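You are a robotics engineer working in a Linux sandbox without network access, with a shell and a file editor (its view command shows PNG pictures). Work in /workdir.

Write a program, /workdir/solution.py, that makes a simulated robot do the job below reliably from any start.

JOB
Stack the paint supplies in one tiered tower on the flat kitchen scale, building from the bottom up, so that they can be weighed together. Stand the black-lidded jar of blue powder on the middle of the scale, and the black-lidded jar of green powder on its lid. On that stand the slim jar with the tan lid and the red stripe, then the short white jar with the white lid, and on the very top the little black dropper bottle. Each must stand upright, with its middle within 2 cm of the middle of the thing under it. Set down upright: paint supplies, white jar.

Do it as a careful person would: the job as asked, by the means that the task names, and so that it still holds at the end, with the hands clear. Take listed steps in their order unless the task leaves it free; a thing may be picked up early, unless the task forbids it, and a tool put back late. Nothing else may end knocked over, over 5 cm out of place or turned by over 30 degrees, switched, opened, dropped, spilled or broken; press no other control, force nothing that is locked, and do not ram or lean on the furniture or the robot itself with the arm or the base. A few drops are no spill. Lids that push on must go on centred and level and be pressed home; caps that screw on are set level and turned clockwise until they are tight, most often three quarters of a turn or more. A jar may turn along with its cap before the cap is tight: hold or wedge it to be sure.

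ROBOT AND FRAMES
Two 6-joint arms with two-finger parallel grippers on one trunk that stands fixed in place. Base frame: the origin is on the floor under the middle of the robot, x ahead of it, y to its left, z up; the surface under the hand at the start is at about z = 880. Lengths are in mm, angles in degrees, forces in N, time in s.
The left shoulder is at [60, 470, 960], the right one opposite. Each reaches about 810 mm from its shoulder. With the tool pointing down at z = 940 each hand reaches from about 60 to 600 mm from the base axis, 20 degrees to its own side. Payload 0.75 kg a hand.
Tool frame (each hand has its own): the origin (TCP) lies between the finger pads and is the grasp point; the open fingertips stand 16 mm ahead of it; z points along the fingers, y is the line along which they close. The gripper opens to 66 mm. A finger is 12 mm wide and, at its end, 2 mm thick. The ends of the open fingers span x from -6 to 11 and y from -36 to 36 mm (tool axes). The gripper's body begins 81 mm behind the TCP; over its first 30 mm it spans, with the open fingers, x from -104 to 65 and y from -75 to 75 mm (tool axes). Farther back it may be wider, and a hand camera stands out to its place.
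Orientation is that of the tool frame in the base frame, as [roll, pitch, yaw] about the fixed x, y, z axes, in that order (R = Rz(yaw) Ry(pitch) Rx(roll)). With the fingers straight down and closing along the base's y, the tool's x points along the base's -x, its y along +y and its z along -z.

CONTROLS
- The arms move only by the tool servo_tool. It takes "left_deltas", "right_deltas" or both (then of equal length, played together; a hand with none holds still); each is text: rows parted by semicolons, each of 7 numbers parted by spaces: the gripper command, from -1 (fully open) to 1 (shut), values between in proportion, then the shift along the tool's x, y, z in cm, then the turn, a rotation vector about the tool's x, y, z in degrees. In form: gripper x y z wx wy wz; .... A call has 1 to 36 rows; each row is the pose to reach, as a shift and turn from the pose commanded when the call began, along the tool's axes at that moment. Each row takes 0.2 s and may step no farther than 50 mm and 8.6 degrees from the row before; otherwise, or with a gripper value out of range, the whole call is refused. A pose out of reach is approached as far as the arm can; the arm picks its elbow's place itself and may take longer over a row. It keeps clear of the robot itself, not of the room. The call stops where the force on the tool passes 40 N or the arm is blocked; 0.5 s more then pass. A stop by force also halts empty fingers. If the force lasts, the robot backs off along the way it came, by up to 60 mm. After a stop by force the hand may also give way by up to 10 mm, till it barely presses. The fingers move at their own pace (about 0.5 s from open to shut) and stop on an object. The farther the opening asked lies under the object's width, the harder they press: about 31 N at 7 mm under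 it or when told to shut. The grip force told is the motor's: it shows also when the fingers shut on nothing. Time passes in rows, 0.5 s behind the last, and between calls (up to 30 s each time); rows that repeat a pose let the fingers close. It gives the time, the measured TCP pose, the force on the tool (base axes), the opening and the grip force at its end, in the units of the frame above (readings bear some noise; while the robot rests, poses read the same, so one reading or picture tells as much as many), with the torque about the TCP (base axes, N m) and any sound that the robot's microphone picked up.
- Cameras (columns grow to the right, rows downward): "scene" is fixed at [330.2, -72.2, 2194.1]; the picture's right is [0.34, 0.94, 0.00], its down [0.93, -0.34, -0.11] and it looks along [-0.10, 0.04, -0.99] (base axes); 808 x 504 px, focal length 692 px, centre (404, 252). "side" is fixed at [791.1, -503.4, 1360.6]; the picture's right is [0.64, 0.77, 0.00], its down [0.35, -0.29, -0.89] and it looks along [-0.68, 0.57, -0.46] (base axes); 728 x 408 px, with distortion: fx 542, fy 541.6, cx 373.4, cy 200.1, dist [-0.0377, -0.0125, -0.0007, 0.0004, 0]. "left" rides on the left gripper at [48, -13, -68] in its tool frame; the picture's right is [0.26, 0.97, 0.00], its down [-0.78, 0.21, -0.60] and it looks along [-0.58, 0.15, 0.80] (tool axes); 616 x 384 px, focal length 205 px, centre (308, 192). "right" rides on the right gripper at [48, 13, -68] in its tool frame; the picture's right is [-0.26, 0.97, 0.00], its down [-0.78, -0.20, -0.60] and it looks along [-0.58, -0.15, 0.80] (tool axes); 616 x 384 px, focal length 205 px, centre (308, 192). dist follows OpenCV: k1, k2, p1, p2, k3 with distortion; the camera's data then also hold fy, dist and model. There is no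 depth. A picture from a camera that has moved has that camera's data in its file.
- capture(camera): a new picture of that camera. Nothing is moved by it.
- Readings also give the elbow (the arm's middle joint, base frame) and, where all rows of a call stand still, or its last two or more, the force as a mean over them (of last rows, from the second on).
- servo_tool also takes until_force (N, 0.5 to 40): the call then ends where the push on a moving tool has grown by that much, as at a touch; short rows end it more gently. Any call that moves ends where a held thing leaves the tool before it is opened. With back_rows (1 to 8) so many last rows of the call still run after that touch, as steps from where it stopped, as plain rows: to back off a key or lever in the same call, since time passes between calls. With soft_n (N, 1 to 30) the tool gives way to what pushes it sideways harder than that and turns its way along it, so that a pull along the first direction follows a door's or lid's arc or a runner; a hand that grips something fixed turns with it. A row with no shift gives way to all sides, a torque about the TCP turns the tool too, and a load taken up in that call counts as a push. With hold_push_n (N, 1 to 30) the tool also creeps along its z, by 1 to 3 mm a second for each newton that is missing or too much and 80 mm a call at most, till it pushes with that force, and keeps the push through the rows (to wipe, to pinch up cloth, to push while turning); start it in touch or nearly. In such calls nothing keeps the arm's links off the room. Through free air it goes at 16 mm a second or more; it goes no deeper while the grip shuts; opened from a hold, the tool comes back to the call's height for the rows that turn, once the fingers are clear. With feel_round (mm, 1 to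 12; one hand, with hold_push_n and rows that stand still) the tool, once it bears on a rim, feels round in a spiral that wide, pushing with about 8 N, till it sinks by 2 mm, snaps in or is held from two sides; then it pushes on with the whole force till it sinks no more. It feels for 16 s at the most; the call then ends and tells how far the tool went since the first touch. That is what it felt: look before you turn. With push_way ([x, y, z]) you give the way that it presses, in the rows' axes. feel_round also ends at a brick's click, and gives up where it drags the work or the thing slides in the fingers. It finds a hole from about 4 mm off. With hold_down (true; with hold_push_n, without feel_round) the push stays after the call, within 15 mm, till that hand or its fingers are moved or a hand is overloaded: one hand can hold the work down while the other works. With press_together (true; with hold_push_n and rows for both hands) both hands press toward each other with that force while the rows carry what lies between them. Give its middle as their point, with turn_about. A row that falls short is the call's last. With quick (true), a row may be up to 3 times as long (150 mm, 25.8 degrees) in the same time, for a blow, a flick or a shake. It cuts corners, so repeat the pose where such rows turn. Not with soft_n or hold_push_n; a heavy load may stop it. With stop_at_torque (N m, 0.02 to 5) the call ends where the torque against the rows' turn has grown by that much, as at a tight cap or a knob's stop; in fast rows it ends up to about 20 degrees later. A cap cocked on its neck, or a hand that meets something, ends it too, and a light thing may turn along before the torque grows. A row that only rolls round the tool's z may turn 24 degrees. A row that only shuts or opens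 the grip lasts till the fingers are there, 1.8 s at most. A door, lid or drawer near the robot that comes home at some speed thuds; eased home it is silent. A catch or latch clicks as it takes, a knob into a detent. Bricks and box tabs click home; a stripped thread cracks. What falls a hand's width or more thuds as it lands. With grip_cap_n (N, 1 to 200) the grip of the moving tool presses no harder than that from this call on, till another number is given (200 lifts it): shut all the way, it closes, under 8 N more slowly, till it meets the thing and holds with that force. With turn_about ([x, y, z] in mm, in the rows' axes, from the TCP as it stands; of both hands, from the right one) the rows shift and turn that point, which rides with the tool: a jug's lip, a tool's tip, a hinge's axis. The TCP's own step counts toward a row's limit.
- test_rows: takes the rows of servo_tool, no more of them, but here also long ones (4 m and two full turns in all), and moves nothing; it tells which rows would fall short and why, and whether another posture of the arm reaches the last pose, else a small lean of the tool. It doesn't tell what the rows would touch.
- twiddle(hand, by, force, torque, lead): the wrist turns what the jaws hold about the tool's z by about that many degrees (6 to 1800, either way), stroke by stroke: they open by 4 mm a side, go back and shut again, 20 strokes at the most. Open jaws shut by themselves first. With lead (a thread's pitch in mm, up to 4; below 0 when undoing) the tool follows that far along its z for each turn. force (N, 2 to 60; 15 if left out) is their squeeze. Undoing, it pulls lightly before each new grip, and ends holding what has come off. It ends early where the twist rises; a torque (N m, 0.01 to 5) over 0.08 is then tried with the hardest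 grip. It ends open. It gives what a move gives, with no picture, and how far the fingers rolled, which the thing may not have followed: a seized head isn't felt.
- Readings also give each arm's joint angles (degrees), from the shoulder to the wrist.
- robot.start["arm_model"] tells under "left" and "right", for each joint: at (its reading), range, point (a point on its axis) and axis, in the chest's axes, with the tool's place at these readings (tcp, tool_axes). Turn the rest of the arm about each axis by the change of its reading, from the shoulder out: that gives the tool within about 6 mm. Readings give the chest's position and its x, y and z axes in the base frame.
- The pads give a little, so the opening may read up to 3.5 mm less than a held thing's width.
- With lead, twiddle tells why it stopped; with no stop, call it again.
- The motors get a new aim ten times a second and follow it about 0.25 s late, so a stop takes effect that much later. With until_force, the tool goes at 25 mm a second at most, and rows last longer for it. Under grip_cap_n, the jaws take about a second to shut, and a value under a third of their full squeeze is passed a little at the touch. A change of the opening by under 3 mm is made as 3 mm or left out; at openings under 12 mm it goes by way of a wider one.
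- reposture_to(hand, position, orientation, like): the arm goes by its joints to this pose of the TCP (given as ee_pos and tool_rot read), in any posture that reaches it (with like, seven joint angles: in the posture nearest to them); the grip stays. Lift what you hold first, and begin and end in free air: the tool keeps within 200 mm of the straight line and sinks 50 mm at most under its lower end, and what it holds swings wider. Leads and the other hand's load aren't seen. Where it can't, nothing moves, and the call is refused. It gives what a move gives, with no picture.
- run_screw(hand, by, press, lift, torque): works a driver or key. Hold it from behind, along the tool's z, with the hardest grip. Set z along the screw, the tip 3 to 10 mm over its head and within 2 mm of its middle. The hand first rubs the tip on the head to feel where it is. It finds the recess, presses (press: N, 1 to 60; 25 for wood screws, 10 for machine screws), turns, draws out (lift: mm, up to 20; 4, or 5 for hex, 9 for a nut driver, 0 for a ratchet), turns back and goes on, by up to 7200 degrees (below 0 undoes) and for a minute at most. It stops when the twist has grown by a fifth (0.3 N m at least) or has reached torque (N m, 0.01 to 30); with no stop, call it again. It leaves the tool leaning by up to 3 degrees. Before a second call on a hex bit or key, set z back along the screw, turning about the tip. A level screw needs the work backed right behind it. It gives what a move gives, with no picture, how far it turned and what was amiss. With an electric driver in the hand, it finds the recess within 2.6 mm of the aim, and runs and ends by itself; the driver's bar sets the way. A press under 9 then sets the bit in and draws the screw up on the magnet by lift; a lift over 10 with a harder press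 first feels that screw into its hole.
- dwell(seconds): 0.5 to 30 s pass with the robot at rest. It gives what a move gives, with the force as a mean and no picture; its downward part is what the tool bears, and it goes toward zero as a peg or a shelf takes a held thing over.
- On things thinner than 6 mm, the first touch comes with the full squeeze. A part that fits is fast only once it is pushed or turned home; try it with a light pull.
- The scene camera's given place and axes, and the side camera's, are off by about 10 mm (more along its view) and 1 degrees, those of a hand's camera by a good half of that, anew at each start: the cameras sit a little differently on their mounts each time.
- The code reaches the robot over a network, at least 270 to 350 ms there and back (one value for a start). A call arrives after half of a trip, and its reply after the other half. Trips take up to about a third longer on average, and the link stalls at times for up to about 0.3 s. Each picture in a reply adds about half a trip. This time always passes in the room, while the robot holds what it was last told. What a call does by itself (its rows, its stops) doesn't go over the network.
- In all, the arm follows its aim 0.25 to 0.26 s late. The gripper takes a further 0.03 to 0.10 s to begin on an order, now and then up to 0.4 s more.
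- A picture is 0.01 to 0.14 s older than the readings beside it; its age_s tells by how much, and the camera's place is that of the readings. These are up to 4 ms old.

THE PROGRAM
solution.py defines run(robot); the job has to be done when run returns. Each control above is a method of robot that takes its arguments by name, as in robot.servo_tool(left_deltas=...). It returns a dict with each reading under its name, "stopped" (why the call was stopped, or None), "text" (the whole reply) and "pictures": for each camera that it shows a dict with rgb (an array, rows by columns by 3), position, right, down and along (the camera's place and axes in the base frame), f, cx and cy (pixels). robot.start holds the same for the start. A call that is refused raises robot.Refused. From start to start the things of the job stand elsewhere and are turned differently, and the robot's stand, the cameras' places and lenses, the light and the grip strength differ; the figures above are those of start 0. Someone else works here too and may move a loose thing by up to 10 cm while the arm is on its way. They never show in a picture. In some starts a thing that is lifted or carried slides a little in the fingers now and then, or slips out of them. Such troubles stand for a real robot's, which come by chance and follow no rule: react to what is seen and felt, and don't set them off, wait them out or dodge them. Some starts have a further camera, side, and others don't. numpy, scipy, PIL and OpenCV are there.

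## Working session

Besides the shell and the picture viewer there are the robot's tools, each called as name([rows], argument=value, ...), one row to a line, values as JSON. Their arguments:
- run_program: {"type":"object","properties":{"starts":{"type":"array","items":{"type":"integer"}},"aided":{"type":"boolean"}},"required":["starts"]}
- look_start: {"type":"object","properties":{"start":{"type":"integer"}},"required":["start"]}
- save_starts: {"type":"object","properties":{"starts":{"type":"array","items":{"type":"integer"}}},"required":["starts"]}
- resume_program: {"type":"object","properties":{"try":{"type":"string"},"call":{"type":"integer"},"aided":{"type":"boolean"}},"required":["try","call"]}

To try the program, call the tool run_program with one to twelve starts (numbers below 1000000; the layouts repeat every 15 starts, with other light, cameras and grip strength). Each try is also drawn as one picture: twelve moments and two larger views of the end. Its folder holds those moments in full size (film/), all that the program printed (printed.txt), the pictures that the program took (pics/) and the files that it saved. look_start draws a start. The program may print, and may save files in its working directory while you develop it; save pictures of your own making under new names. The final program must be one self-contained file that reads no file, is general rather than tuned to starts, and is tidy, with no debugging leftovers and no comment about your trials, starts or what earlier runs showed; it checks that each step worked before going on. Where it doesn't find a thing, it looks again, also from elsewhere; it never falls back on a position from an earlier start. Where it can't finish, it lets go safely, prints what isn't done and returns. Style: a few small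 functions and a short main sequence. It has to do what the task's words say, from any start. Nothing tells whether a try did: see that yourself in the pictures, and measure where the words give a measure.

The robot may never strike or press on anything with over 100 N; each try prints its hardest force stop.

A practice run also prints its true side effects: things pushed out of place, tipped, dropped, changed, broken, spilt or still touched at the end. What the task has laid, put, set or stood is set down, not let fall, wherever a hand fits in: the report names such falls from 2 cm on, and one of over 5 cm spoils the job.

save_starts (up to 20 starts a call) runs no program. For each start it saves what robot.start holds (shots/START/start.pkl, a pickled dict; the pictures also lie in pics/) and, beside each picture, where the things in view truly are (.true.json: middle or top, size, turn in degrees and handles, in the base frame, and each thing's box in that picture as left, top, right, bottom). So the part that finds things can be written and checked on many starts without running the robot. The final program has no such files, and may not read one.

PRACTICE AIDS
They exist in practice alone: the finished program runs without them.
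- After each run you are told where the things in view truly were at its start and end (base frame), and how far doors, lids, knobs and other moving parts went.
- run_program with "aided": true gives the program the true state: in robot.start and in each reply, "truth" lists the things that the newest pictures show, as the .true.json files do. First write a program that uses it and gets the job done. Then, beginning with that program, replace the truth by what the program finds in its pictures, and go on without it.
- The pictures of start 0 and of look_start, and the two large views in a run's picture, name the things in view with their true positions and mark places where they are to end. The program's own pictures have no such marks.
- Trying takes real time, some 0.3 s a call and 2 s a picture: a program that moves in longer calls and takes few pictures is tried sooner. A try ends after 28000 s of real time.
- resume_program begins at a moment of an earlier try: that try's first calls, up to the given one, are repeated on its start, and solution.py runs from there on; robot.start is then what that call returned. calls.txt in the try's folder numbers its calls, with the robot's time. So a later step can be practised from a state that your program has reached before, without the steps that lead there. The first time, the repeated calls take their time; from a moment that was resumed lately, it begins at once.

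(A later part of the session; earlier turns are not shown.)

```bash
cd /workdir && wc -l dev/main.py && cat dev/build.sh && sed -n 1,330p dev/main.py
```

```text
1079 dev/main.py
#!/bin/bash
# build.sh final | dev ["slide:blue drop:any late:slim nudge:white"]
cd /workdir
case $1 in
 final) cp dev/main.py solution.py;;
 *) (cat dev/main.py; echo; echo "SABO = '$2'"; cat dev/tail.py) > solution.py;;
esac
python -c "import solution; solution.run" && rm -rf __pycache__
"""Stack the paint supplies into one tower on the kitchen scale.

Things are found by their outlines. Each sighting also refines how far the arms and the cameras
are off, so that the hands can be steered to true places. Units are mm; poses are 4x4 matrices.
"""
from collections import namedtuple
from itertools import product

import cv2
import numpy as np
from numpy.linalg import inv, norm
from scipy.spatial.transform import Rotation

TABLE = 880.0
UP = np.array([0, 0, 1.0])


class Setback(Exception):
    """A step did not work out."""


class Impasse(Setback):
    """There is no step left to try."""


# ---------------------------------------------------------------- poses

def rigid(rotation=np.eye(3), position=(0, 0, 0)):
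    pose = np.eye(4)
    pose[:3, :3], pose[:3, 3] = rotation, position
    return pose


def upright(position, azimuth=0):
    return rigid(Rotation.from_rotvec(UP * azimuth).as_matrix(), position)


def shifted(pose, shift):
    return rigid(pose[:3, :3], pose[:3, 3] + shift)


def nudged(pose, step):
    """The pose turned about its own origin by step[:3] (radians) and shifted by step[3:]."""
    return rigid(Rotation.from_rotvec(step[:3]).as_matrix() @ pose[:3, :3], pose[:3, 3] + step[3:])


def difference(pose, origin):
    """The step that takes origin to pose."""
    turn = Rotation.from_matrix(pose[:3, :3] @ origin[:3, :3].T).as_rotvec()
    return np.r_[turn, pose[:3, 3] - origin[:3, 3]]


def carry(pose, points):
    return np.asarray(points, float) @ pose[:3, :3].T + pose[:3, 3]


def lying(pose):
    return pose[2, 2] < 0.5


def spread(degrees, millimetres):
    """Standard deviations of a step."""
    return np.r_[np.radians(degrees) * np.ones(3), millimetres * np.ones(3)]


def linearise(function, values):
    """A pose that depends on some values, and the step it takes per unit of each."""
    pose = function(values)
    return pose, np.column_stack([difference(function(values + d), pose) for d in np.eye(len(values)) * 1e-5]) / 1e-5


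# ---------------------------------------------------------------- the things

CIRCLE = np.array([(np.cos(a), np.sin(a)) for a in (np.arange(48) + 0.5) * np.pi / 24])
Part = namedtuple("Part", "points dark samples")
Shape = namedtuple("Shape", "parts height radius grips bands half", defaults=((), (), (0, 0)))


def lathe(profile, dark=False, samples=60, half=(0, 0)):
    """A convex part from (height, radius) pairs; half stretches it into a rounded box."""
    rings = [np.c_[CIRCLE * r + np.sign(CIRCLE) * half, np.full(len(CIRCLE), z)] for z, r in profile]
    return Part(np.vstack(rings), dark, samples)


# Parts are listed from the top down, the heights to grip at from the best down.
# Bands are lines round the side: their height, their radius, and 1 if it is brighter above them or else -1.
POWDER = Shape([lathe([(71.5, 23.4), (88.7, 23.5), (89.3, 22.8)], dark=True),
                lathe([(30, 28), (54, 28), (60, 26.3), (68, 21.5)], samples=50),
                lathe([(3.5, 25.3), (5, 25.8), (31, 25.8)], samples=50)], 89, 28, (44, 79))
PIGMENT = Shape([lathe([(85.6, 17.9), (86.2, 17.4)]), lathe([(73, 18), (85, 18)], samples=50),
                 lathe([(28, 20), (58, 20), (71, 15)], samples=50),
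                 lathe([(3, 17.5), (4.5, 18), (29, 18)], samples=50)], 86, 20, (46, 78))
GLITTER = Shape([lathe([(36.5, 17.5), (37, 17)]), lathe([(24.5, 17.6), (36, 17.6)], samples=50),
                 lathe([(0, 18), (2, 19.5), (6, 19.5), (12, 18.4), (22, 15.8)], samples=50)],
                37, 19.5, (26, 31), bands=((29, 17.5, 1), (25.5, 17, -1), (22.5, 17, 1)))
DROPPER = Shape([lathe([(49, 4), (58.5, 2.8)], True, 12), lathe([(40, 8.8), (49, 8.8)], True, 30),
                 lathe([(34, 6.3), (40, 6.3)], True, 8),
                 lathe([(0, 10.2), (1, 10.9), (30, 10.9), (34.5, 7)], True)], 58, 11, (26, 31, 43))
SCALE = Shape([lathe([(15, 20), (18, 20)], samples=160, half=(65, 90))], 18, 20, half=(65, 90))


class Thing:
    """A thing to be found; tint weighs the logarithms of red, green and blue so that its colour stands out."""

    def __init__(self, name, shape, tint=(0, 0, 0)):
        self.name, self.shape, self.tint = name, shape, np.array(tint)
        self.guess = self.slot = None
        self.missed, self.refuted = False, []


def distance(shape, points):
    """How far points, given in the thing's own axes, lie outside it."""
    sideways = norm(np.maximum(abs(points[..., :2]) - shape.half, 0), axis=-1) - shape.radius
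    return np.maximum(sideways, abs(points[..., 2] - shape.height / 2) - shape.height / 2)


# ---------------------------------------------------------------- outlines in pictures

def sample(image, pixels):
    flat = pixels.reshape(-1, pixels.shape[-2], 2).astype(np.float32)
    return cv2.remap(image, flat, None, cv2.INTER_LINEAR).reshape(pixels.shape[:-1] + image.shape[2:])


def edge_maps(rgb):
    """Per pixel: the direction in which it gets brighter, and the doubled direction of any edge."""
    smooth = cv2.GaussianBlur(rgb, (0, 0), 0.9)
    gx, gy = (cv2.Sobel(smooth, cv2.CV_32F, *order) / 8 for order in ((1, 0), (0, 1)))
    energy = (gx * gx + gy * gy).mean(2) + 12
    return np.dstack([gx.mean(2) / np.sqrt(energy), gy.mean(2) / np.sqrt(energy),
                      (gx * gx - gy * gy).mean(2) / energy, 2 * (gx * gy).mean(2) / energy])


def edge_template(normals, dark):
    """What edge_maps holds on an outline with these outward normals."""
    x, y = normals.T
    return np.c_[x * dark, y * dark, (x * x - y * y) * ~dark, 2 * x * y * ~dark].astype(np.float32)


class View:
    """A picture, with a mask of the pixels that the fingers and their load leave free."""

    def __init__(self, picture):
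        self.rgb = np.asarray(picture["rgb"], np.float32)
        self.focal, self.centre = picture["f"], np.array([picture["cx"], picture["cy"]]) - 0.5
        axes = np.column_stack([picture[key] for key in ("right", "down", "along")])
        self.told = rigid(Rotation.from_matrix(axes).as_matrix(), picture["position"])
        self.smooth, self.edges = cv2.GaussianBlur(self.rgb, (0, 0), 0.7), edge_maps(self.rgb)
        self.free, self.key = np.pad(np.ones(np.subtract(self.rgb.shape[:2], 6), np.float32), 3), object()

    def project(self, points):
        return points[..., :2] / np.maximum(points[..., 2:], 5) * self.focal + self.centre

    def shows(self, free, shape, pose):
        """Whether enough of the outline of a thing at this pose falls on free pixels."""
        if carry(pose, shape.parts[0].points)[:, 2].min() < 25 or norm(pose[:3, 3]) > self.range:
            return False
        return sample(free, self.project(silhouette(self, shape, pose)[0])).sum() >= 40

    def motion(self, pose, points, normals):
        """How far each outline point moves along its normal with a step of the pose."""
        slope = np.c_[normals, -(normals * points[:, :2]).sum(1) / points[:, 2]] * self.focal / points[:, 2:]
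        return np.c_[np.cross(points - pose[:3, 3], slope), slope]


def cover(mask, pixels):
    hull = cv2.convexHull(np.clip(pixels, -3000, 3000).round().astype(np.int32))
    cv2.fillConvexPoly(mask, hull, 0)
    cv2.polylines(mask, [hull], True, 0, 4)


def cover_thing(view, mask, shape, pose):
    for part in shape.parts:
        cover(mask, view.project(carry(pose, part.points)))


def silhouette(view, shape, pose):
    """Points (camera axes), their normals in the picture and their darkness along a thing's outline."""
    found, hulls = [], [carry(pose, part.points) for part in shape.parts]
    hulls = [h[cv2.convexHull(view.project(h).astype(np.float32), returnPoints=False)[:, 0]] for h in hulls]
    for index, (hull, part) in enumerate(zip(hulls, shape.parts)):
        loop = np.vstack([hull, hull[:1]])
        sides = np.diff(view.project(loop), axis=0)
        lengths = norm(sides, axis=1) + 1e-9
        places = np.interp((np.arange(part.samples) + 0.5) / part.samples * lengths.sum(),
                           np.r_[0, lengths.cumsum()], np.arange(len(loop)))
        side = places.astype(int)
        points = loop[side] + (places - side)[:, None] * (loop[side + 1] - loop[side])
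        normals = sides[side, ::-1] * [1, -1] / lengths[side, None]
        keep, margin = np.ones(part.samples, bool), 0 if part.dark else 0.7
        for other, rim in enumerate(hulls):
            if other != index and (index > 0 or shape.parts[other].dark):
                rim = view.project(rim).astype(np.float32)
                keep &= np.array([cv2.pointPolygonTest(rim, tuple(p), True) < -margin for p in view.project(points)])
        found.append((points[keep], normals[keep], np.full(keep.sum(), part.dark)))
    outward = CIRCLE @ pose[:3, :2].T
    for height, radius, brighter in shape.bands:
        points = carry(pose, UP * height) + radius * outward
        normals = (view.project(points + np.cross(pose[:3, 2], outward)) - view.project(points))[:, ::-1] * [brighter, -brighter]
        keep = (points * outward).sum(1) < -0.5 * norm(points, axis=1)
        found.append((points[keep], normals[keep] / norm(normals[keep], axis=1)[:, None], np.ones(keep.sum(), bool)))
    return [np.concatenate(column) for column in zip(*found)]


JITTER = np.vstack([np.zeros(6), np.random.default_rng(0).uniform(-1, 1, (24, 6))])


def coarse_fit(view, free, outline, pose, covariance, cells):
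    """Try a grid of poses within the covariance, then finer ones round the best: the best pose and its score."""
    points, normals, dark = outline(pose)
    variances, directions = np.linalg.eigh(covariance)
    root = directions * np.sqrt(np.maximum(variances, 0))
    _, reach, modes = np.linalg.svd(view.motion(pose, points, normals) @ root, full_matrices=False)
    counts = 3.3 * reach / np.sqrt(len(points))
    while np.prod(2 * counts.round() + 1) > cells:
        counts /= 1.15
    spacing = 3.3 / np.maximum(counts.round(), 1) * (counts > 0.5)
    grid = np.stack(np.meshgrid(*[np.arange(-n, n + 1) for n in counts.round()]), -1) * spacing
    grid = grid[(grid ** 2).sum(-1) < 14]
    for keep in (len(grid) // 100 + 4, len(grid) // 400 + 2, 1):
        steps = grid @ modes @ root.T
        turns = Rotation.from_rotvec(steps[:, :3]).as_matrix().transpose(0, 2, 1)
        pixels = view.project((points - pose[:3, 3]) @ turns + (pose[:3, 3] + steps[:, 3:])[:, None])
        scores = np.einsum("knc,nc,kn->k", sample(view.edges, pixels), edge_template(normals, dark), sample(free, pixels))
        best = np.argsort(0.006 * (grid ** 2).sum(1) - scores / len(points))[:keep]
        spacing = spacing / 2
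        grid = (grid[best, None] + JITTER * spacing).reshape(-1, 6)
    return nudged(pose, steps[best[0]]), scores[best[0]] / len(points)


def nearest_edges(view, pixels, normals, dark, reach):
    """For each outline point the distance to the best edge along its normal, and how clear that is."""
    offsets = np.arange(-reach, reach + 0.01, 0.125)
    line = pixels[:, None] + offsets[:, None] * normals[:, None]
    rise = sample(view.smooth, line + 0.6 * normals[:, None]) - sample(view.smooth, line - 0.6 * normals[:, None])
    strength = np.where(dark[:, None], rise.mean(2), np.sqrt((rise ** 2).mean(2)))
    peak = np.zeros(strength.shape, bool)
    peak[:, 1:-1] = (strength[:, 1:-1] >= strength[:, :-2]) & (strength[:, 1:-1] > strength[:, 2:])
    best = np.argmax(peak * np.sqrt(np.maximum(strength, 0)) * np.exp(-0.5 * (offsets / reach) ** 2), axis=1)
    rows = np.arange(len(pixels))
    clear = (sample(view.edges, line[rows, best]) * edge_template(normals, dark)).sum(1)
    return offsets[best], np.clip(clear, 0, 1) * peak[rows, best]


def fit(view, free, outline, expected, covariance):
    """Fit an outline to the picture: its pose, the information on it, and the share of it on edges."""
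    pose = coarse_fit(view, free, outline, expected, covariance, 30000)[0]
    for reach in (4, 3, 3, 2, 2, 2):
        points, normals, dark = outline(pose)
        pixels = view.project(points)
        visible = sample(free, pixels) > 0.99
        miss, clear = nearest_edges(view, pixels, normals, dark, reach)
        weight = visible * clear / (1 + (miss / (0.35 * reach)) ** 2)
        motion = view.motion(pose, points, normals)
        information = 1.5 * motion.T @ (motion * weight[:, None])
        pull = 1.5 * covariance @ motion.T @ (weight * miss) - difference(pose, expected)
        pose = nudged(pose, np.linalg.solve(np.eye(6) + covariance @ information, pull))
    return pose, information, weight.sum() / max(visible.sum(), 45)


def marks(view, shape, pose):
    """The edges that the picture shows on a thing, as an outline that moves with it."""
    outside, inward = np.ones_like(view.free), inv(pose)
    cover_thing(view, outside, shape, pose)
    rows, columns = np.nonzero(cv2.Canny(view.smooth.astype(np.uint8), 25, 50) * (view.free > outside))
    chosen = np.linspace(0, len(rows) - 1, min(len(rows), 200)).astype(int)
    pixels, rise = np.c_[columns, rows][chosen], view.edges[rows[chosen], columns[chosen], :2]
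    eye, rays = inward[:3, 3], np.c_[(pixels - view.centre) / view.focal, np.ones(len(pixels))] @ pose[:3, :3]
    flat = (rays[:, :2] ** 2).sum(1)
    middle = -rays[:, :2] @ eye[:2] / flat
    depth = middle - np.sqrt(np.maximum(middle ** 2 - (eye[:2] @ eye[:2] - shape.radius ** 2) / flat, 0))
    points, normals = eye + depth[:, None] * rays, rise / (norm(rise, axis=1, keepdims=True) + 1e-6)
    return lambda moved: (carry(moved, points), normals, np.ones(len(points), bool))


FINGER = np.array([(13.8, 15.4, -15), (7.4, 2.2, 16), (7.4, 0.2, 16), (-2.5, 0.2, 16), (-17, 4.2, -25)])


def finger_corners(opening, pose):
    return [carry(pose, (FINGER + [0, opening / 2, 0]) * [1, side, 1]) for side in (-1, 1)]


def finger_outline(view, opening, pose):
    points, normals = [], []
    for side, corners in zip((-1, 1), finger_corners(opening, pose)):
        for a, b, count in ((0, 1, 16), (2, 3, 6), (3, 4, 16)):
            points.append(np.linspace(corners[a], corners[b], count + 2)[1:-1])
            along = side * (view.project(corners[b]) - view.project(corners[a]))
            normals.append(np.tile([-along[1], along[0]] / norm(along), (count, 1)))
    return np.vstack(points), np.vstack(normals), np.ones(76, bool)


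def cover_fingers(view, opening, pose):
    for corners in finger_corners(opening, pose):
        a, b, c, d, e = view.project(corners)
        cover(view.free, np.array([b + (a - b) * 8, b, c, d, d + (e - d) * 8]))


# ---------------------------------------------------------------- what is known

class Estimate:
    """Robust least squares over all sightings, for the things' places and the robot's errors."""

    def __init__(self):
        self.sigma, self.values, self.covariance, self.sightings = np.zeros(0), np.zeros(0), None, {}

    def unknowns(self, sigma):
        """Add unknowns with these standard deviations and return their slot."""
        self.sigma, self.values = np.r_[self.sigma, sigma], np.r_[self.values, np.zeros(len(sigma))]
        self.solve()
        return np.arange(len(self.sigma) - len(sigma), len(self.sigma))

    def add(self, key, slot, slope, information, miss):
        """Take in a sighting and tell how badly it disagrees with the others."""
        information = information @ inv(np.eye(6) + np.diag(spread(0.6, 0.6) ** 2) @ information)
        self.sightings[key] = slot, slope, information, miss + slope @ self.values[slot]
        return self.solve()

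    def solve(self):
        misfit = 0
        for tolerance in (200, 20, 6, 6):
            normal, pull = np.diag(1 / self.sigma ** 2), np.zeros(len(self.sigma))
            for slot, slope, information, seen in self.sightings.values():
                miss = seen - slope @ self.values[slot]
                misfit = miss @ information @ miss
                weighted = slope.T @ information / (1 + misfit / tolerance)
                normal[np.ix_(slot, slot)] += weighted @ slope
                pull[slot] += weighted @ seen
            self.covariance = inv(normal)
            self.values = self.covariance @ pull
        return misfit
```

```bash
cd /workdir && sed -n 330,720p dev/main.py
```

```text
        return misfit


class World:
    def __init__(self):
        self.estimate, self.ground = Estimate(), None
        self.scale = Thing("kitchen scale", SCALE)
        self.supplies = [Thing("blue powder jar", POWDER, (0, -1, 1)), Thing("green powder jar", POWDER, (-0.5, 1, -0.5)),
                         Thing("slim jar", PIGMENT, (0.5, 0, -0.5)), Thing("white jar", GLITTER),
                         Thing("dropper bottle", DROPPER)]
        self.things = self.supplies[:2] + [self.scale] + self.supplies[2:]

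    def known(self):
        return [thing for thing in self.things if thing.guess is not None]

    def put(self, thing, pose, doubt):
        lean = 3 if lying(pose) else 0.2
        thing.guess, thing.missed = pose, False
        thing.slot = self.estimate.unknowns(spread([lean, lean, 3], np.array([doubt, doubt, 0.2 + lean / 2])))

    def pose(self, thing):
        return nudged(thing.guess, self.estimate.values[thing.slot])

    def top(self, thing):
        return carry(self.pose(thing), UP * thing.shape.height)

    def offset(self, thing, under):
        """How far a thing's foot is from the middle of another's top."""
        if thing.guess is None or under.guess is None or lying(thing.guess) or lying(under.guess):
            return np.inf
        return norm(self.pose(thing)[:3, 3] - self.top(under))

    def loaded(self, under):
        return any(self.offset(thing, under) < 25 for thing in self.supplies)

    def tower(self):
        """The scale and the supplies that stand on it in their order; one on top has to be well centred."""
        tower = [self.scale]
        for thing in self.supplies:
            if self.offset(thing, tower[-1]) > (19 if self.loaded(thing) else 11):
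                break
            tower.append(thing)
        return tower

    def camera(self, view):
        return view.place(self.estimate.values[view.slot])

    def unhidden(self, view, thing):
        """The view's free pixels without those on supplies in front of this thing, or on any if it is not found."""
        free, camera = view.free.copy(), self.camera(view)
        away = np.inf if thing.guess is None or thing is self.scale else norm(self.top(thing) - camera[:3, 3])
        for other in self.known():
            if other not in (thing, self.scale) and norm(self.top(other) - camera[:3, 3]) < away:
                cover_thing(view, free, other.shape, inv(camera) @ self.pose(other))
        return free

    def sight(self, view, thing, search=2):
        """Evidence for the thing being where it is expected: below zero against, zero if the view cannot tell."""
        key, slot, free = (view.key, thing.slot[0]), np.r_[view.slot, thing.slot], self.unhidden(view, thing)
        if self.estimate.sightings.pop(key, None):
            self.estimate.solve()
        expected, slope = linearise(lambda v: inv(view.place(v[:-6])) @ nudged(thing.guess, v[-6:]),
                                    self.estimate.values[slot])
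        if not view.shows(free, thing.shape, expected):
            return 0
        covariance = search * slope @ self.estimate.covariance[np.ix_(slot, slot)] @ slope.T + np.diag(spread(0.5, 1.5) ** 2)
        pose, information, support = fit(view, free, lambda p: silhouette(view, thing.shape, p), expected, covariance)
        by_chance = min(0.3 + np.sqrt(np.trace(covariance[3:, 3:])) / 200, 0.55)
        if support < by_chance:
            return min(support - 0.3, 0)
        misfit = self.estimate.add(key, slot, slope, information, difference(pose, expected))
        return support - 0.3 if misfit < 40 else -0.05

    def look(self, views):
        """The summed evidence for each known thing."""
        return {thing: sum(self.sight(view, thing) for view in views) for thing in self.known()}


# ---------------------------------------------------------------- the robot

class Overhead:
    """The fixed camera; its views also tell where the scene has changed since the first one."""

    def __init__(self, robot, estimate):
        self.robot, self.slot, self.first = robot, estimate.unknowns(spread(0.8, 12)), None

    def capture(self):
        view = View(self.robot.capture(camera="scene")["pictures"]["scene"])
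        view.slot, view.range, view.place = self.slot, np.inf, lambda errors: nudged(view.told, errors)
        self.first = self.first or view
        view.changed = abs(view.smooth - self.first.smooth).max(2) > 15
        return view


class Arm:
    """Steers one arm by its joints, making up for their offsets, sag and friction."""
    JOINTS = [0, 1, 3, 4, 5, 6]
    FRICTION = np.radians([0.1, 0.2, 0.42, 0.15, 0.24, 0.15])
    DRAWN_IN = np.radians([-58, 128, 0, 74, 0])

    def __init__(self, robot, side, estimate):
        self.robot, self.side, self.estimate, self.squeeze = robot, side, estimate, -1
        model, chest = robot.start["arm_model"][side], np.array(robot.start["chest position"])
        self.zero, self.axes = np.radians(model["at"])[self.JOINTS], np.array(model["axis"])[self.JOINTS]
        self.pivots, self.limits = np.array(model["point"])[self.JOINTS] + chest, np.radians(model["range"])[self.JOINTS]
        self.home = rigid(Rotation.from_matrix(np.transpose(model["tool_axes"])).as_matrix(), model["tcp"] + chest)
        self.shoulder, self.limits[2, 0] = self.pivots[1], np.radians(18)  # The elbow is never quite straightened.
        # The unknowns are the tool's offset, each joint's offset, and how far three joints sag.
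        self.slot = estimate.unknowns(np.r_[spread(0.5, 2), np.radians([0.7, 1, 1.2, 2.5, 2, 2.5, 0.7, 0.7, 0.7])])
        self.note(robot.start)
        self.aim, self.lead = self.joints, np.zeros(6)

    def forward(self, joints):
        """The tool's pose at these joint angles, and its step per radian of each."""
        pose, axes, pivots = np.eye(4), [], []
        turns = Rotation.from_rotvec(self.axes * (joints - self.zero)[:, None]).as_matrix()
        for axis, pivot, turn in zip(self.axes, self.pivots, turns):
            axes.append(pose[:3, :3] @ axis)
            pivots.append(carry(pose, pivot))
            pose = pose @ rigid(turn, pivot - turn @ pivot)
        pose = pose @ self.home
        return pose, np.c_[axes, np.cross(axes, pose[:3, 3] - pivots)].T

    def inverse(self, target, start):
        """Joint angles for a pose; a nearly straight wrist is not rolled far for little gain."""
        joints, weight, damping = start, np.repeat([150, 1], 3), np.diag([1, 1, 1, 100, 1, 1])
        for _ in range(30):
            pose, slope = self.forward(joints)
            slope, miss = weight[:, None] * slope, weight * difference(target, pose)
            step = np.linalg.solve(slope.T @ slope + damping, slope.T @ miss + damping @ (start - joints))
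            joints = joints + step / max(1, abs(step).max() / 0.3)
            if abs(step).max() < 1e-3:
                break
        return joints

    def note(self, reply):
        turn = Rotation.from_euler("xyz", reply[f"{self.side}_tool_rot"], degrees=True).as_matrix()
        self.joints = self.inverse(rigid(turn, reply[f"{self.side}_ee_pos"]),
                                   np.radians(reply[f"{self.side}_joint angles"])[self.JOINTS])
        self.opening = reply[f"{self.side}_opening"]

    def errors(self):
        return self.estimate.values[self.slot]

    def bent(self, errors, joints):
        """The true angles of joints that read like this."""
        lever = self.forward(joints)[1][5] / 300
        return joints + errors[6:12] + lever * np.r_[0, errors[12:14], 0, errors[14], 0]

    def tool(self, errors, joints):
        return self.forward(self.bent(errors, joints))[0] @ nudged(np.eye(4), errors[:6])

    def angles(self):
        return self.bent(self.errors(), self.joints)

    def pose(self):
        """The tool's true pose."""
        return self.tool(self.errors(), self.joints)

    def bearing(self, point):
        return np.arctan2(point[1] - self.shoulder[1], point[0] - self.shoulder[0])

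    def joints_for(self, target, start=None):
        """True joint angles for a pose: next to the given ones, or else with the wrist little rolled."""
        if start is None:
            facing = self.bearing(target[:3, 3]) * self.axes[0, 2]
            start = self.joints_for(target, np.r_[facing, np.radians([0, 100, 0, 60, 0])])
        return self.inverse(target @ inv(nudged(np.eye(4), self.errors()[:6])), start)

    def slack(self, joints):
        """How far each joint is from its limits."""
        return np.minimum(joints - self.limits[:, 0], self.limits[:, 1] - joints)

    def twist(self, joints):
        """A cost for a rolled forearm; infinite near a joint's limit."""
        return 2 * joints[3] ** 2 if self.slack(joints).min() > 0.15 else np.inf

    def lead_for(self, joints, sense):
        """How far the aim must lie from joints that move in this sense; the shoulder's share grows with its load."""
        lever = -self.forward(joints)[1][5, 1]
        return self.FRICTION * sense + np.eye(6)[1] * np.radians(lever * (0.0014 * sense[1] - 0.0033))

    def drive(self, path):
        """Follow a path of joint changes."""
        senses = np.clip(np.diff(path, axis=0, prepend=0) / np.radians(0.04), -1, 1)
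        leads = np.array([self.lead_for(self.joints + change, sense) for change, sense in zip(path, senses)])
        aims = self.aim + path + leads - self.lead
        origin = inv(self.forward(self.aim)[0])
        steps = [difference(origin @ self.forward(aim)[0], np.eye(4)) for aim in aims]
        rows = [np.r_[self.squeeze, step[3:] / 10, np.degrees(step[:3])] for step in steps]
        text = ";".join(" ".join(f"{value:.4f}" for value in row) for row in rows)
        reply = self.robot.servo_tool(**{f"{self.side}_deltas": text})
        self.note(reply)
        self.aim, self.lead = aims[-1], leads[-1]
        if reply["stopped"] or "out of reach" in reply["text"]:
            self.aim, self.lead = self.joints, np.zeros(6)
            raise Setback(f"the {self.side} hand's move ended early: {reply['stopped'] or 'out of reach'}")

    def renew_offset(self, doubt=1):
        """In another posture the tool is off in another way."""
        self.slot = np.r_[self.estimate.unknowns(doubt * spread(0.5, 2)), self.slot[6:]]

    def swing(self, joints):
        """Go straight to these true joint angles, easing in and out."""
        change = joints - self.angles()
        self.renew_offset()
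        count = min(int(np.degrees(abs(change).max()) / 3) + 6, 36)
        self.drive(np.outer(np.sin(np.arange(1, count + 1) / count * np.pi / 2) ** 2, change))

    def glide(self, target, pace=15):
        """Go in a straight line, by about pace mm a row, as far as the joints allow."""
        pose, path = self.pose(), [self.angles()]
        step = difference(target, pose)
        count = min(int(max(norm(step[3:]) / pace, np.degrees(norm(step[:3])) / 3)) + 1, 36)
        for share in np.arange(1, count + 1) / count:
            joints = self.joints_for(nudged(pose, share * step), path[-1])
            if abs(joints - path[-1]).max() > 0.3 or (self.slack(joints) < np.minimum(self.slack(path[0]), 0.05)).any():
                break
            path.append(joints)
        if len(path) > 1:
            self.drive(np.array(path[1:]) - path[0])

    def grip(self, squeeze):
        self.squeeze = squeeze
        self.drive(np.zeros((3, 6)))

    def rest(self, turn=0):
        """A pose over the arm's own base, from which its camera overlooks the table."""
        return self.forward(np.r_[np.radians(48 + turn), self.DRAWN_IN])[0]

    def reset(self):
        """Go to rest by an absolute command, after which the aim is known exactly."""
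        pose = self.rest()
        self.renew_offset()
        self.note(self.robot.reposture_to(
            hand=self.side, position=pose[:3, 3].tolist(), like=[48, -58, 0, 128, 0, 74, 0],
            orientation=Rotation.from_matrix(pose[:3, :3]).as_euler("xyz", degrees=True).tolist()))
        self.aim = self.inverse(pose, self.joints)
        self.lead = self.aim - self.joints


class Hand(Arm):
    """An arm with its camera and what it holds."""

    def __init__(self, robot, side, estimate):
        super().__init__(robot, side, estimate)
        self.load = self.held = self.marks = self.origin = None
        view = View(robot.start["pictures"][side])
        self.told_mount = inv(view.told) @ self.forward(self.joints)[0]
        self.mount = fit(view, view.free, lambda pose: finger_outline(view, self.opening, pose), self.told_mount,
                         np.diag(spread(0.35, 6) ** 2))[0]

    def capture(self, reply=None):
        view = View((reply or self.robot.capture(camera=self.side))["pictures"][self.side])
        joints = self.joints = self.inverse(view.told @ self.told_mount, self.joints)
        view.slot, view.range, view.place = self.slot, 650, lambda errors: self.tool(errors, joints) @ inv(self.mount)
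        cover_fingers(view, self.opening, self.mount)
        if self.load:
            self.check_hold(view)
            cover_thing(view, view.free, self.load.shape, self.mount @ self.held)
        return view

    def reach(self, target, tolerance, pace):
        """Glide to the pose that target() gives and correct the rest, with a look at the load after each move."""
        for allowed in tolerance + np.array([0, 0.5, 1, 2, 3, 5]):
            self.glide(target(), pace)
            if self.load:
                self.capture()
            miss = difference(target(), self.pose())
            if norm(miss[3:]) < allowed and np.degrees(norm(miss[:3])) < 1.5 * allowed:
                return
        raise Setback(f"the {self.side} hand did not get to its place")

    def take(self, thing, pose, height):
        """Shut the fingers on a thing, which centres it at this height, and note how it looks between them."""
        self.grip(1)
        view = self.capture()
        self.load, self.held, self.origin = thing, inv(self.pose()) @ pose, pose[:3, 3]
        self.held[1, 3] -= carry(self.held, UP * height)[1]
        self.marks = marks(view, thing.shape, self.mount @ self.held) if self.holds() else None
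        self.check_hold(view)

    def holds(self):
        return self.load is not None and self.opening > self.load.shape.radius

    def check_hold(self, view):
        """Make sure that the load is still between the fingers, and follow it if it slides."""
        def all_edges(pose):
            return [np.concatenate(both) for both in zip(self.marks(pose), silhouette(view, self.load.shape, pose))]

        if not self.holds():
            raise Setback(f"the {self.load.name} is not in the hand")
        if not self.marks:
            return
        down = -self.pose()[2, :3] * self.load.shape.height
        for outline, slide, doubt, needed in ((self.marks, 0, 4, 0.35), (all_edges, 0.15, 9, 0.25)):
            expected, slope = linearise(lambda v: self.mount @ nudged(np.eye(4), v) @ self.held, np.r_[0, 0, 0, slide * down])
            covariance = slope @ np.diag(spread([0.5, 5, 0.5], np.array([doubt, 0.3, doubt])) ** 2) @ slope.T
            pose, _, support = fit(view, view.free, outline, expected, covariance)
            if support > needed:
                self.held = inv(self.mount) @ pose
                return
        self.marks, self.held = None, shifted(self.held, down / 2)  # It may hang that low.
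        raise Setback(f"the {self.load.name} has slid far in the hand")

    def foot(self):
        return (self.pose() @ self.held)[:3, 3]


# ---------------------------------------------------------------- planning

def block(x, y, z):
    """Points that fill a box."""
    return np.array(list(product(*(np.linspace(a, b, int(abs(b - a) / 14) + 2) for a, b in (x, y, z)))))


def gripper(side):
    """Points on the open gripper, its camera and the wrist, in the tool's axes."""
    finger = np.vstack([block((-3, 8), (33, 36), (4, 16)), block((-13, 13), (34, 46), (-16, -6)),
                        block((-22, 22), (38, 60), (-70, -30))])
    half = np.vstack([finger, block((-25, 25), (0, 75), (-111, -81)), block((-30, 30), (0, 35), (-230, -125)),
                      block((-104, -35), (0, 25), (-115, -70))])
    camera = block((30, 65), (-15, 40), (-111, -81)) * [1, -1 if side == "left" else 1, 1]
    return np.vstack([half, half * [1, -1, 1], camera])


GRIPPER = {side: gripper(side) for side in ("left", "right")}
Plan = namedtuple("Plan", "cost hand thing grasp spot", defaults=(np.inf, None, None, None, None))


def grasps(hand, shape, pose):
    """Poses of the tool in a thing's axes, each with how far it is from the handiest one."""
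    ahead = -UP if lying(pose) else (pose[:3, 3] - hand.shoulder) * [1, 1, 0]
    heading = np.arctan2(*(ahead @ pose[:3, :3])[1::-1])
    short = max(21 - shape.radius, 0) * lying(pose)
    for (rank, height), tilt, turn in product(enumerate(shape.grips), range(15, 65, 5), range(-60, 61, 10)):
        tool = rigid(Rotation.from_euler("y", 90 + tilt, degrees=True).as_matrix(), (-short, 0, height))
        cost = 1.5 * rank + abs(turn) / 20 + ((tilt - (25 if lying(pose) else 48)) / 20) ** 2
        yield cost, upright((0, 0, 0), heading + np.radians(turn)) @ tool


def hovering(tool, up):
    """The tool's pose above a grasp and a little back from it."""
    return shifted(tool, up * (UP - 0.55 * tool[:3, 2] * [1, 1, 0]))


def lifted(tool, level):
    """The tool's pose straight above a grasp, with a thing from this level clear of those on the table."""
    return shifted(tool, max(TABLE + 110 - level, 25) * UP)


def holding(hand, held, spot, back=0, up=0):
    """The tool's pose that stands a thing, held like this, on a spot or back from it and above it."""
    tool = inv(held)
    facing = upright((-back, 0, up), np.arctan2(tool[0, 1], tool[1, 1]))
    return upright(spot, hand.bearing(spot)) @ facing @ tool


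def beside(hand, held, spot, origin):
    """Where a held thing leaves the view of the spot free, on the side that it comes from."""
    turn = np.copysign(125 / norm(spot - hand.shoulder), hand.bearing(origin) - hand.bearing(spot))
    aside = carry(upright(hand.shoulder, turn), spot - hand.shoulder)
    return holding(hand, held, aside, 80, 35 + max(0, TABLE + 90 - spot[2]))


def between(poses):
    return [nudged(a, t * difference(b, a)) for a, b in zip(poses, poses[1:]) for t in (0, 0.3, 0.6)] + poses[-1:]


def posture(hand, pose):
    """How far the arm is stretched at this pose, and its wrist and elbow."""
    wrist = pose[:3, 3] - 200 * pose[:3, 2]
    stretch = norm(wrist - hand.shoulder)
    along = (wrist - hand.shoulder) / stretch
    across = UP - along * along[2]
    return stretch, wrist, (wrist + hand.shoulder) / 2 + across / norm(across) * np.sqrt(max(303 ** 2 - stretch ** 2 / 4, 0))


def crowding(world, hand, poses, thing=None, held=None):
    """A cost for coming near the table or any thing but this one, which may be held; infinite for touching."""
    body = GRIPPER[hand.side]
    if thing and held is not None:
        body = np.vstack([body] + [carry(held, part.points[::5]) for part in thing.shape.parts])
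    points = np.vstack([carry(pose, body) for pose in poses])
    forearm = np.vstack([np.linspace(*posture(hand, pose)[1:], 12) for pose in poses])
    gaps = [points[:, 2].min() - TABLE]
    for other in world.known():
        if other is not thing:
            inward = inv(world.pose(other))
            gaps.append(min(distance(other.shape, carry(inward, points)).min(),
                            distance(other.shape, carry(inward, forearm)).min() - 35))
```

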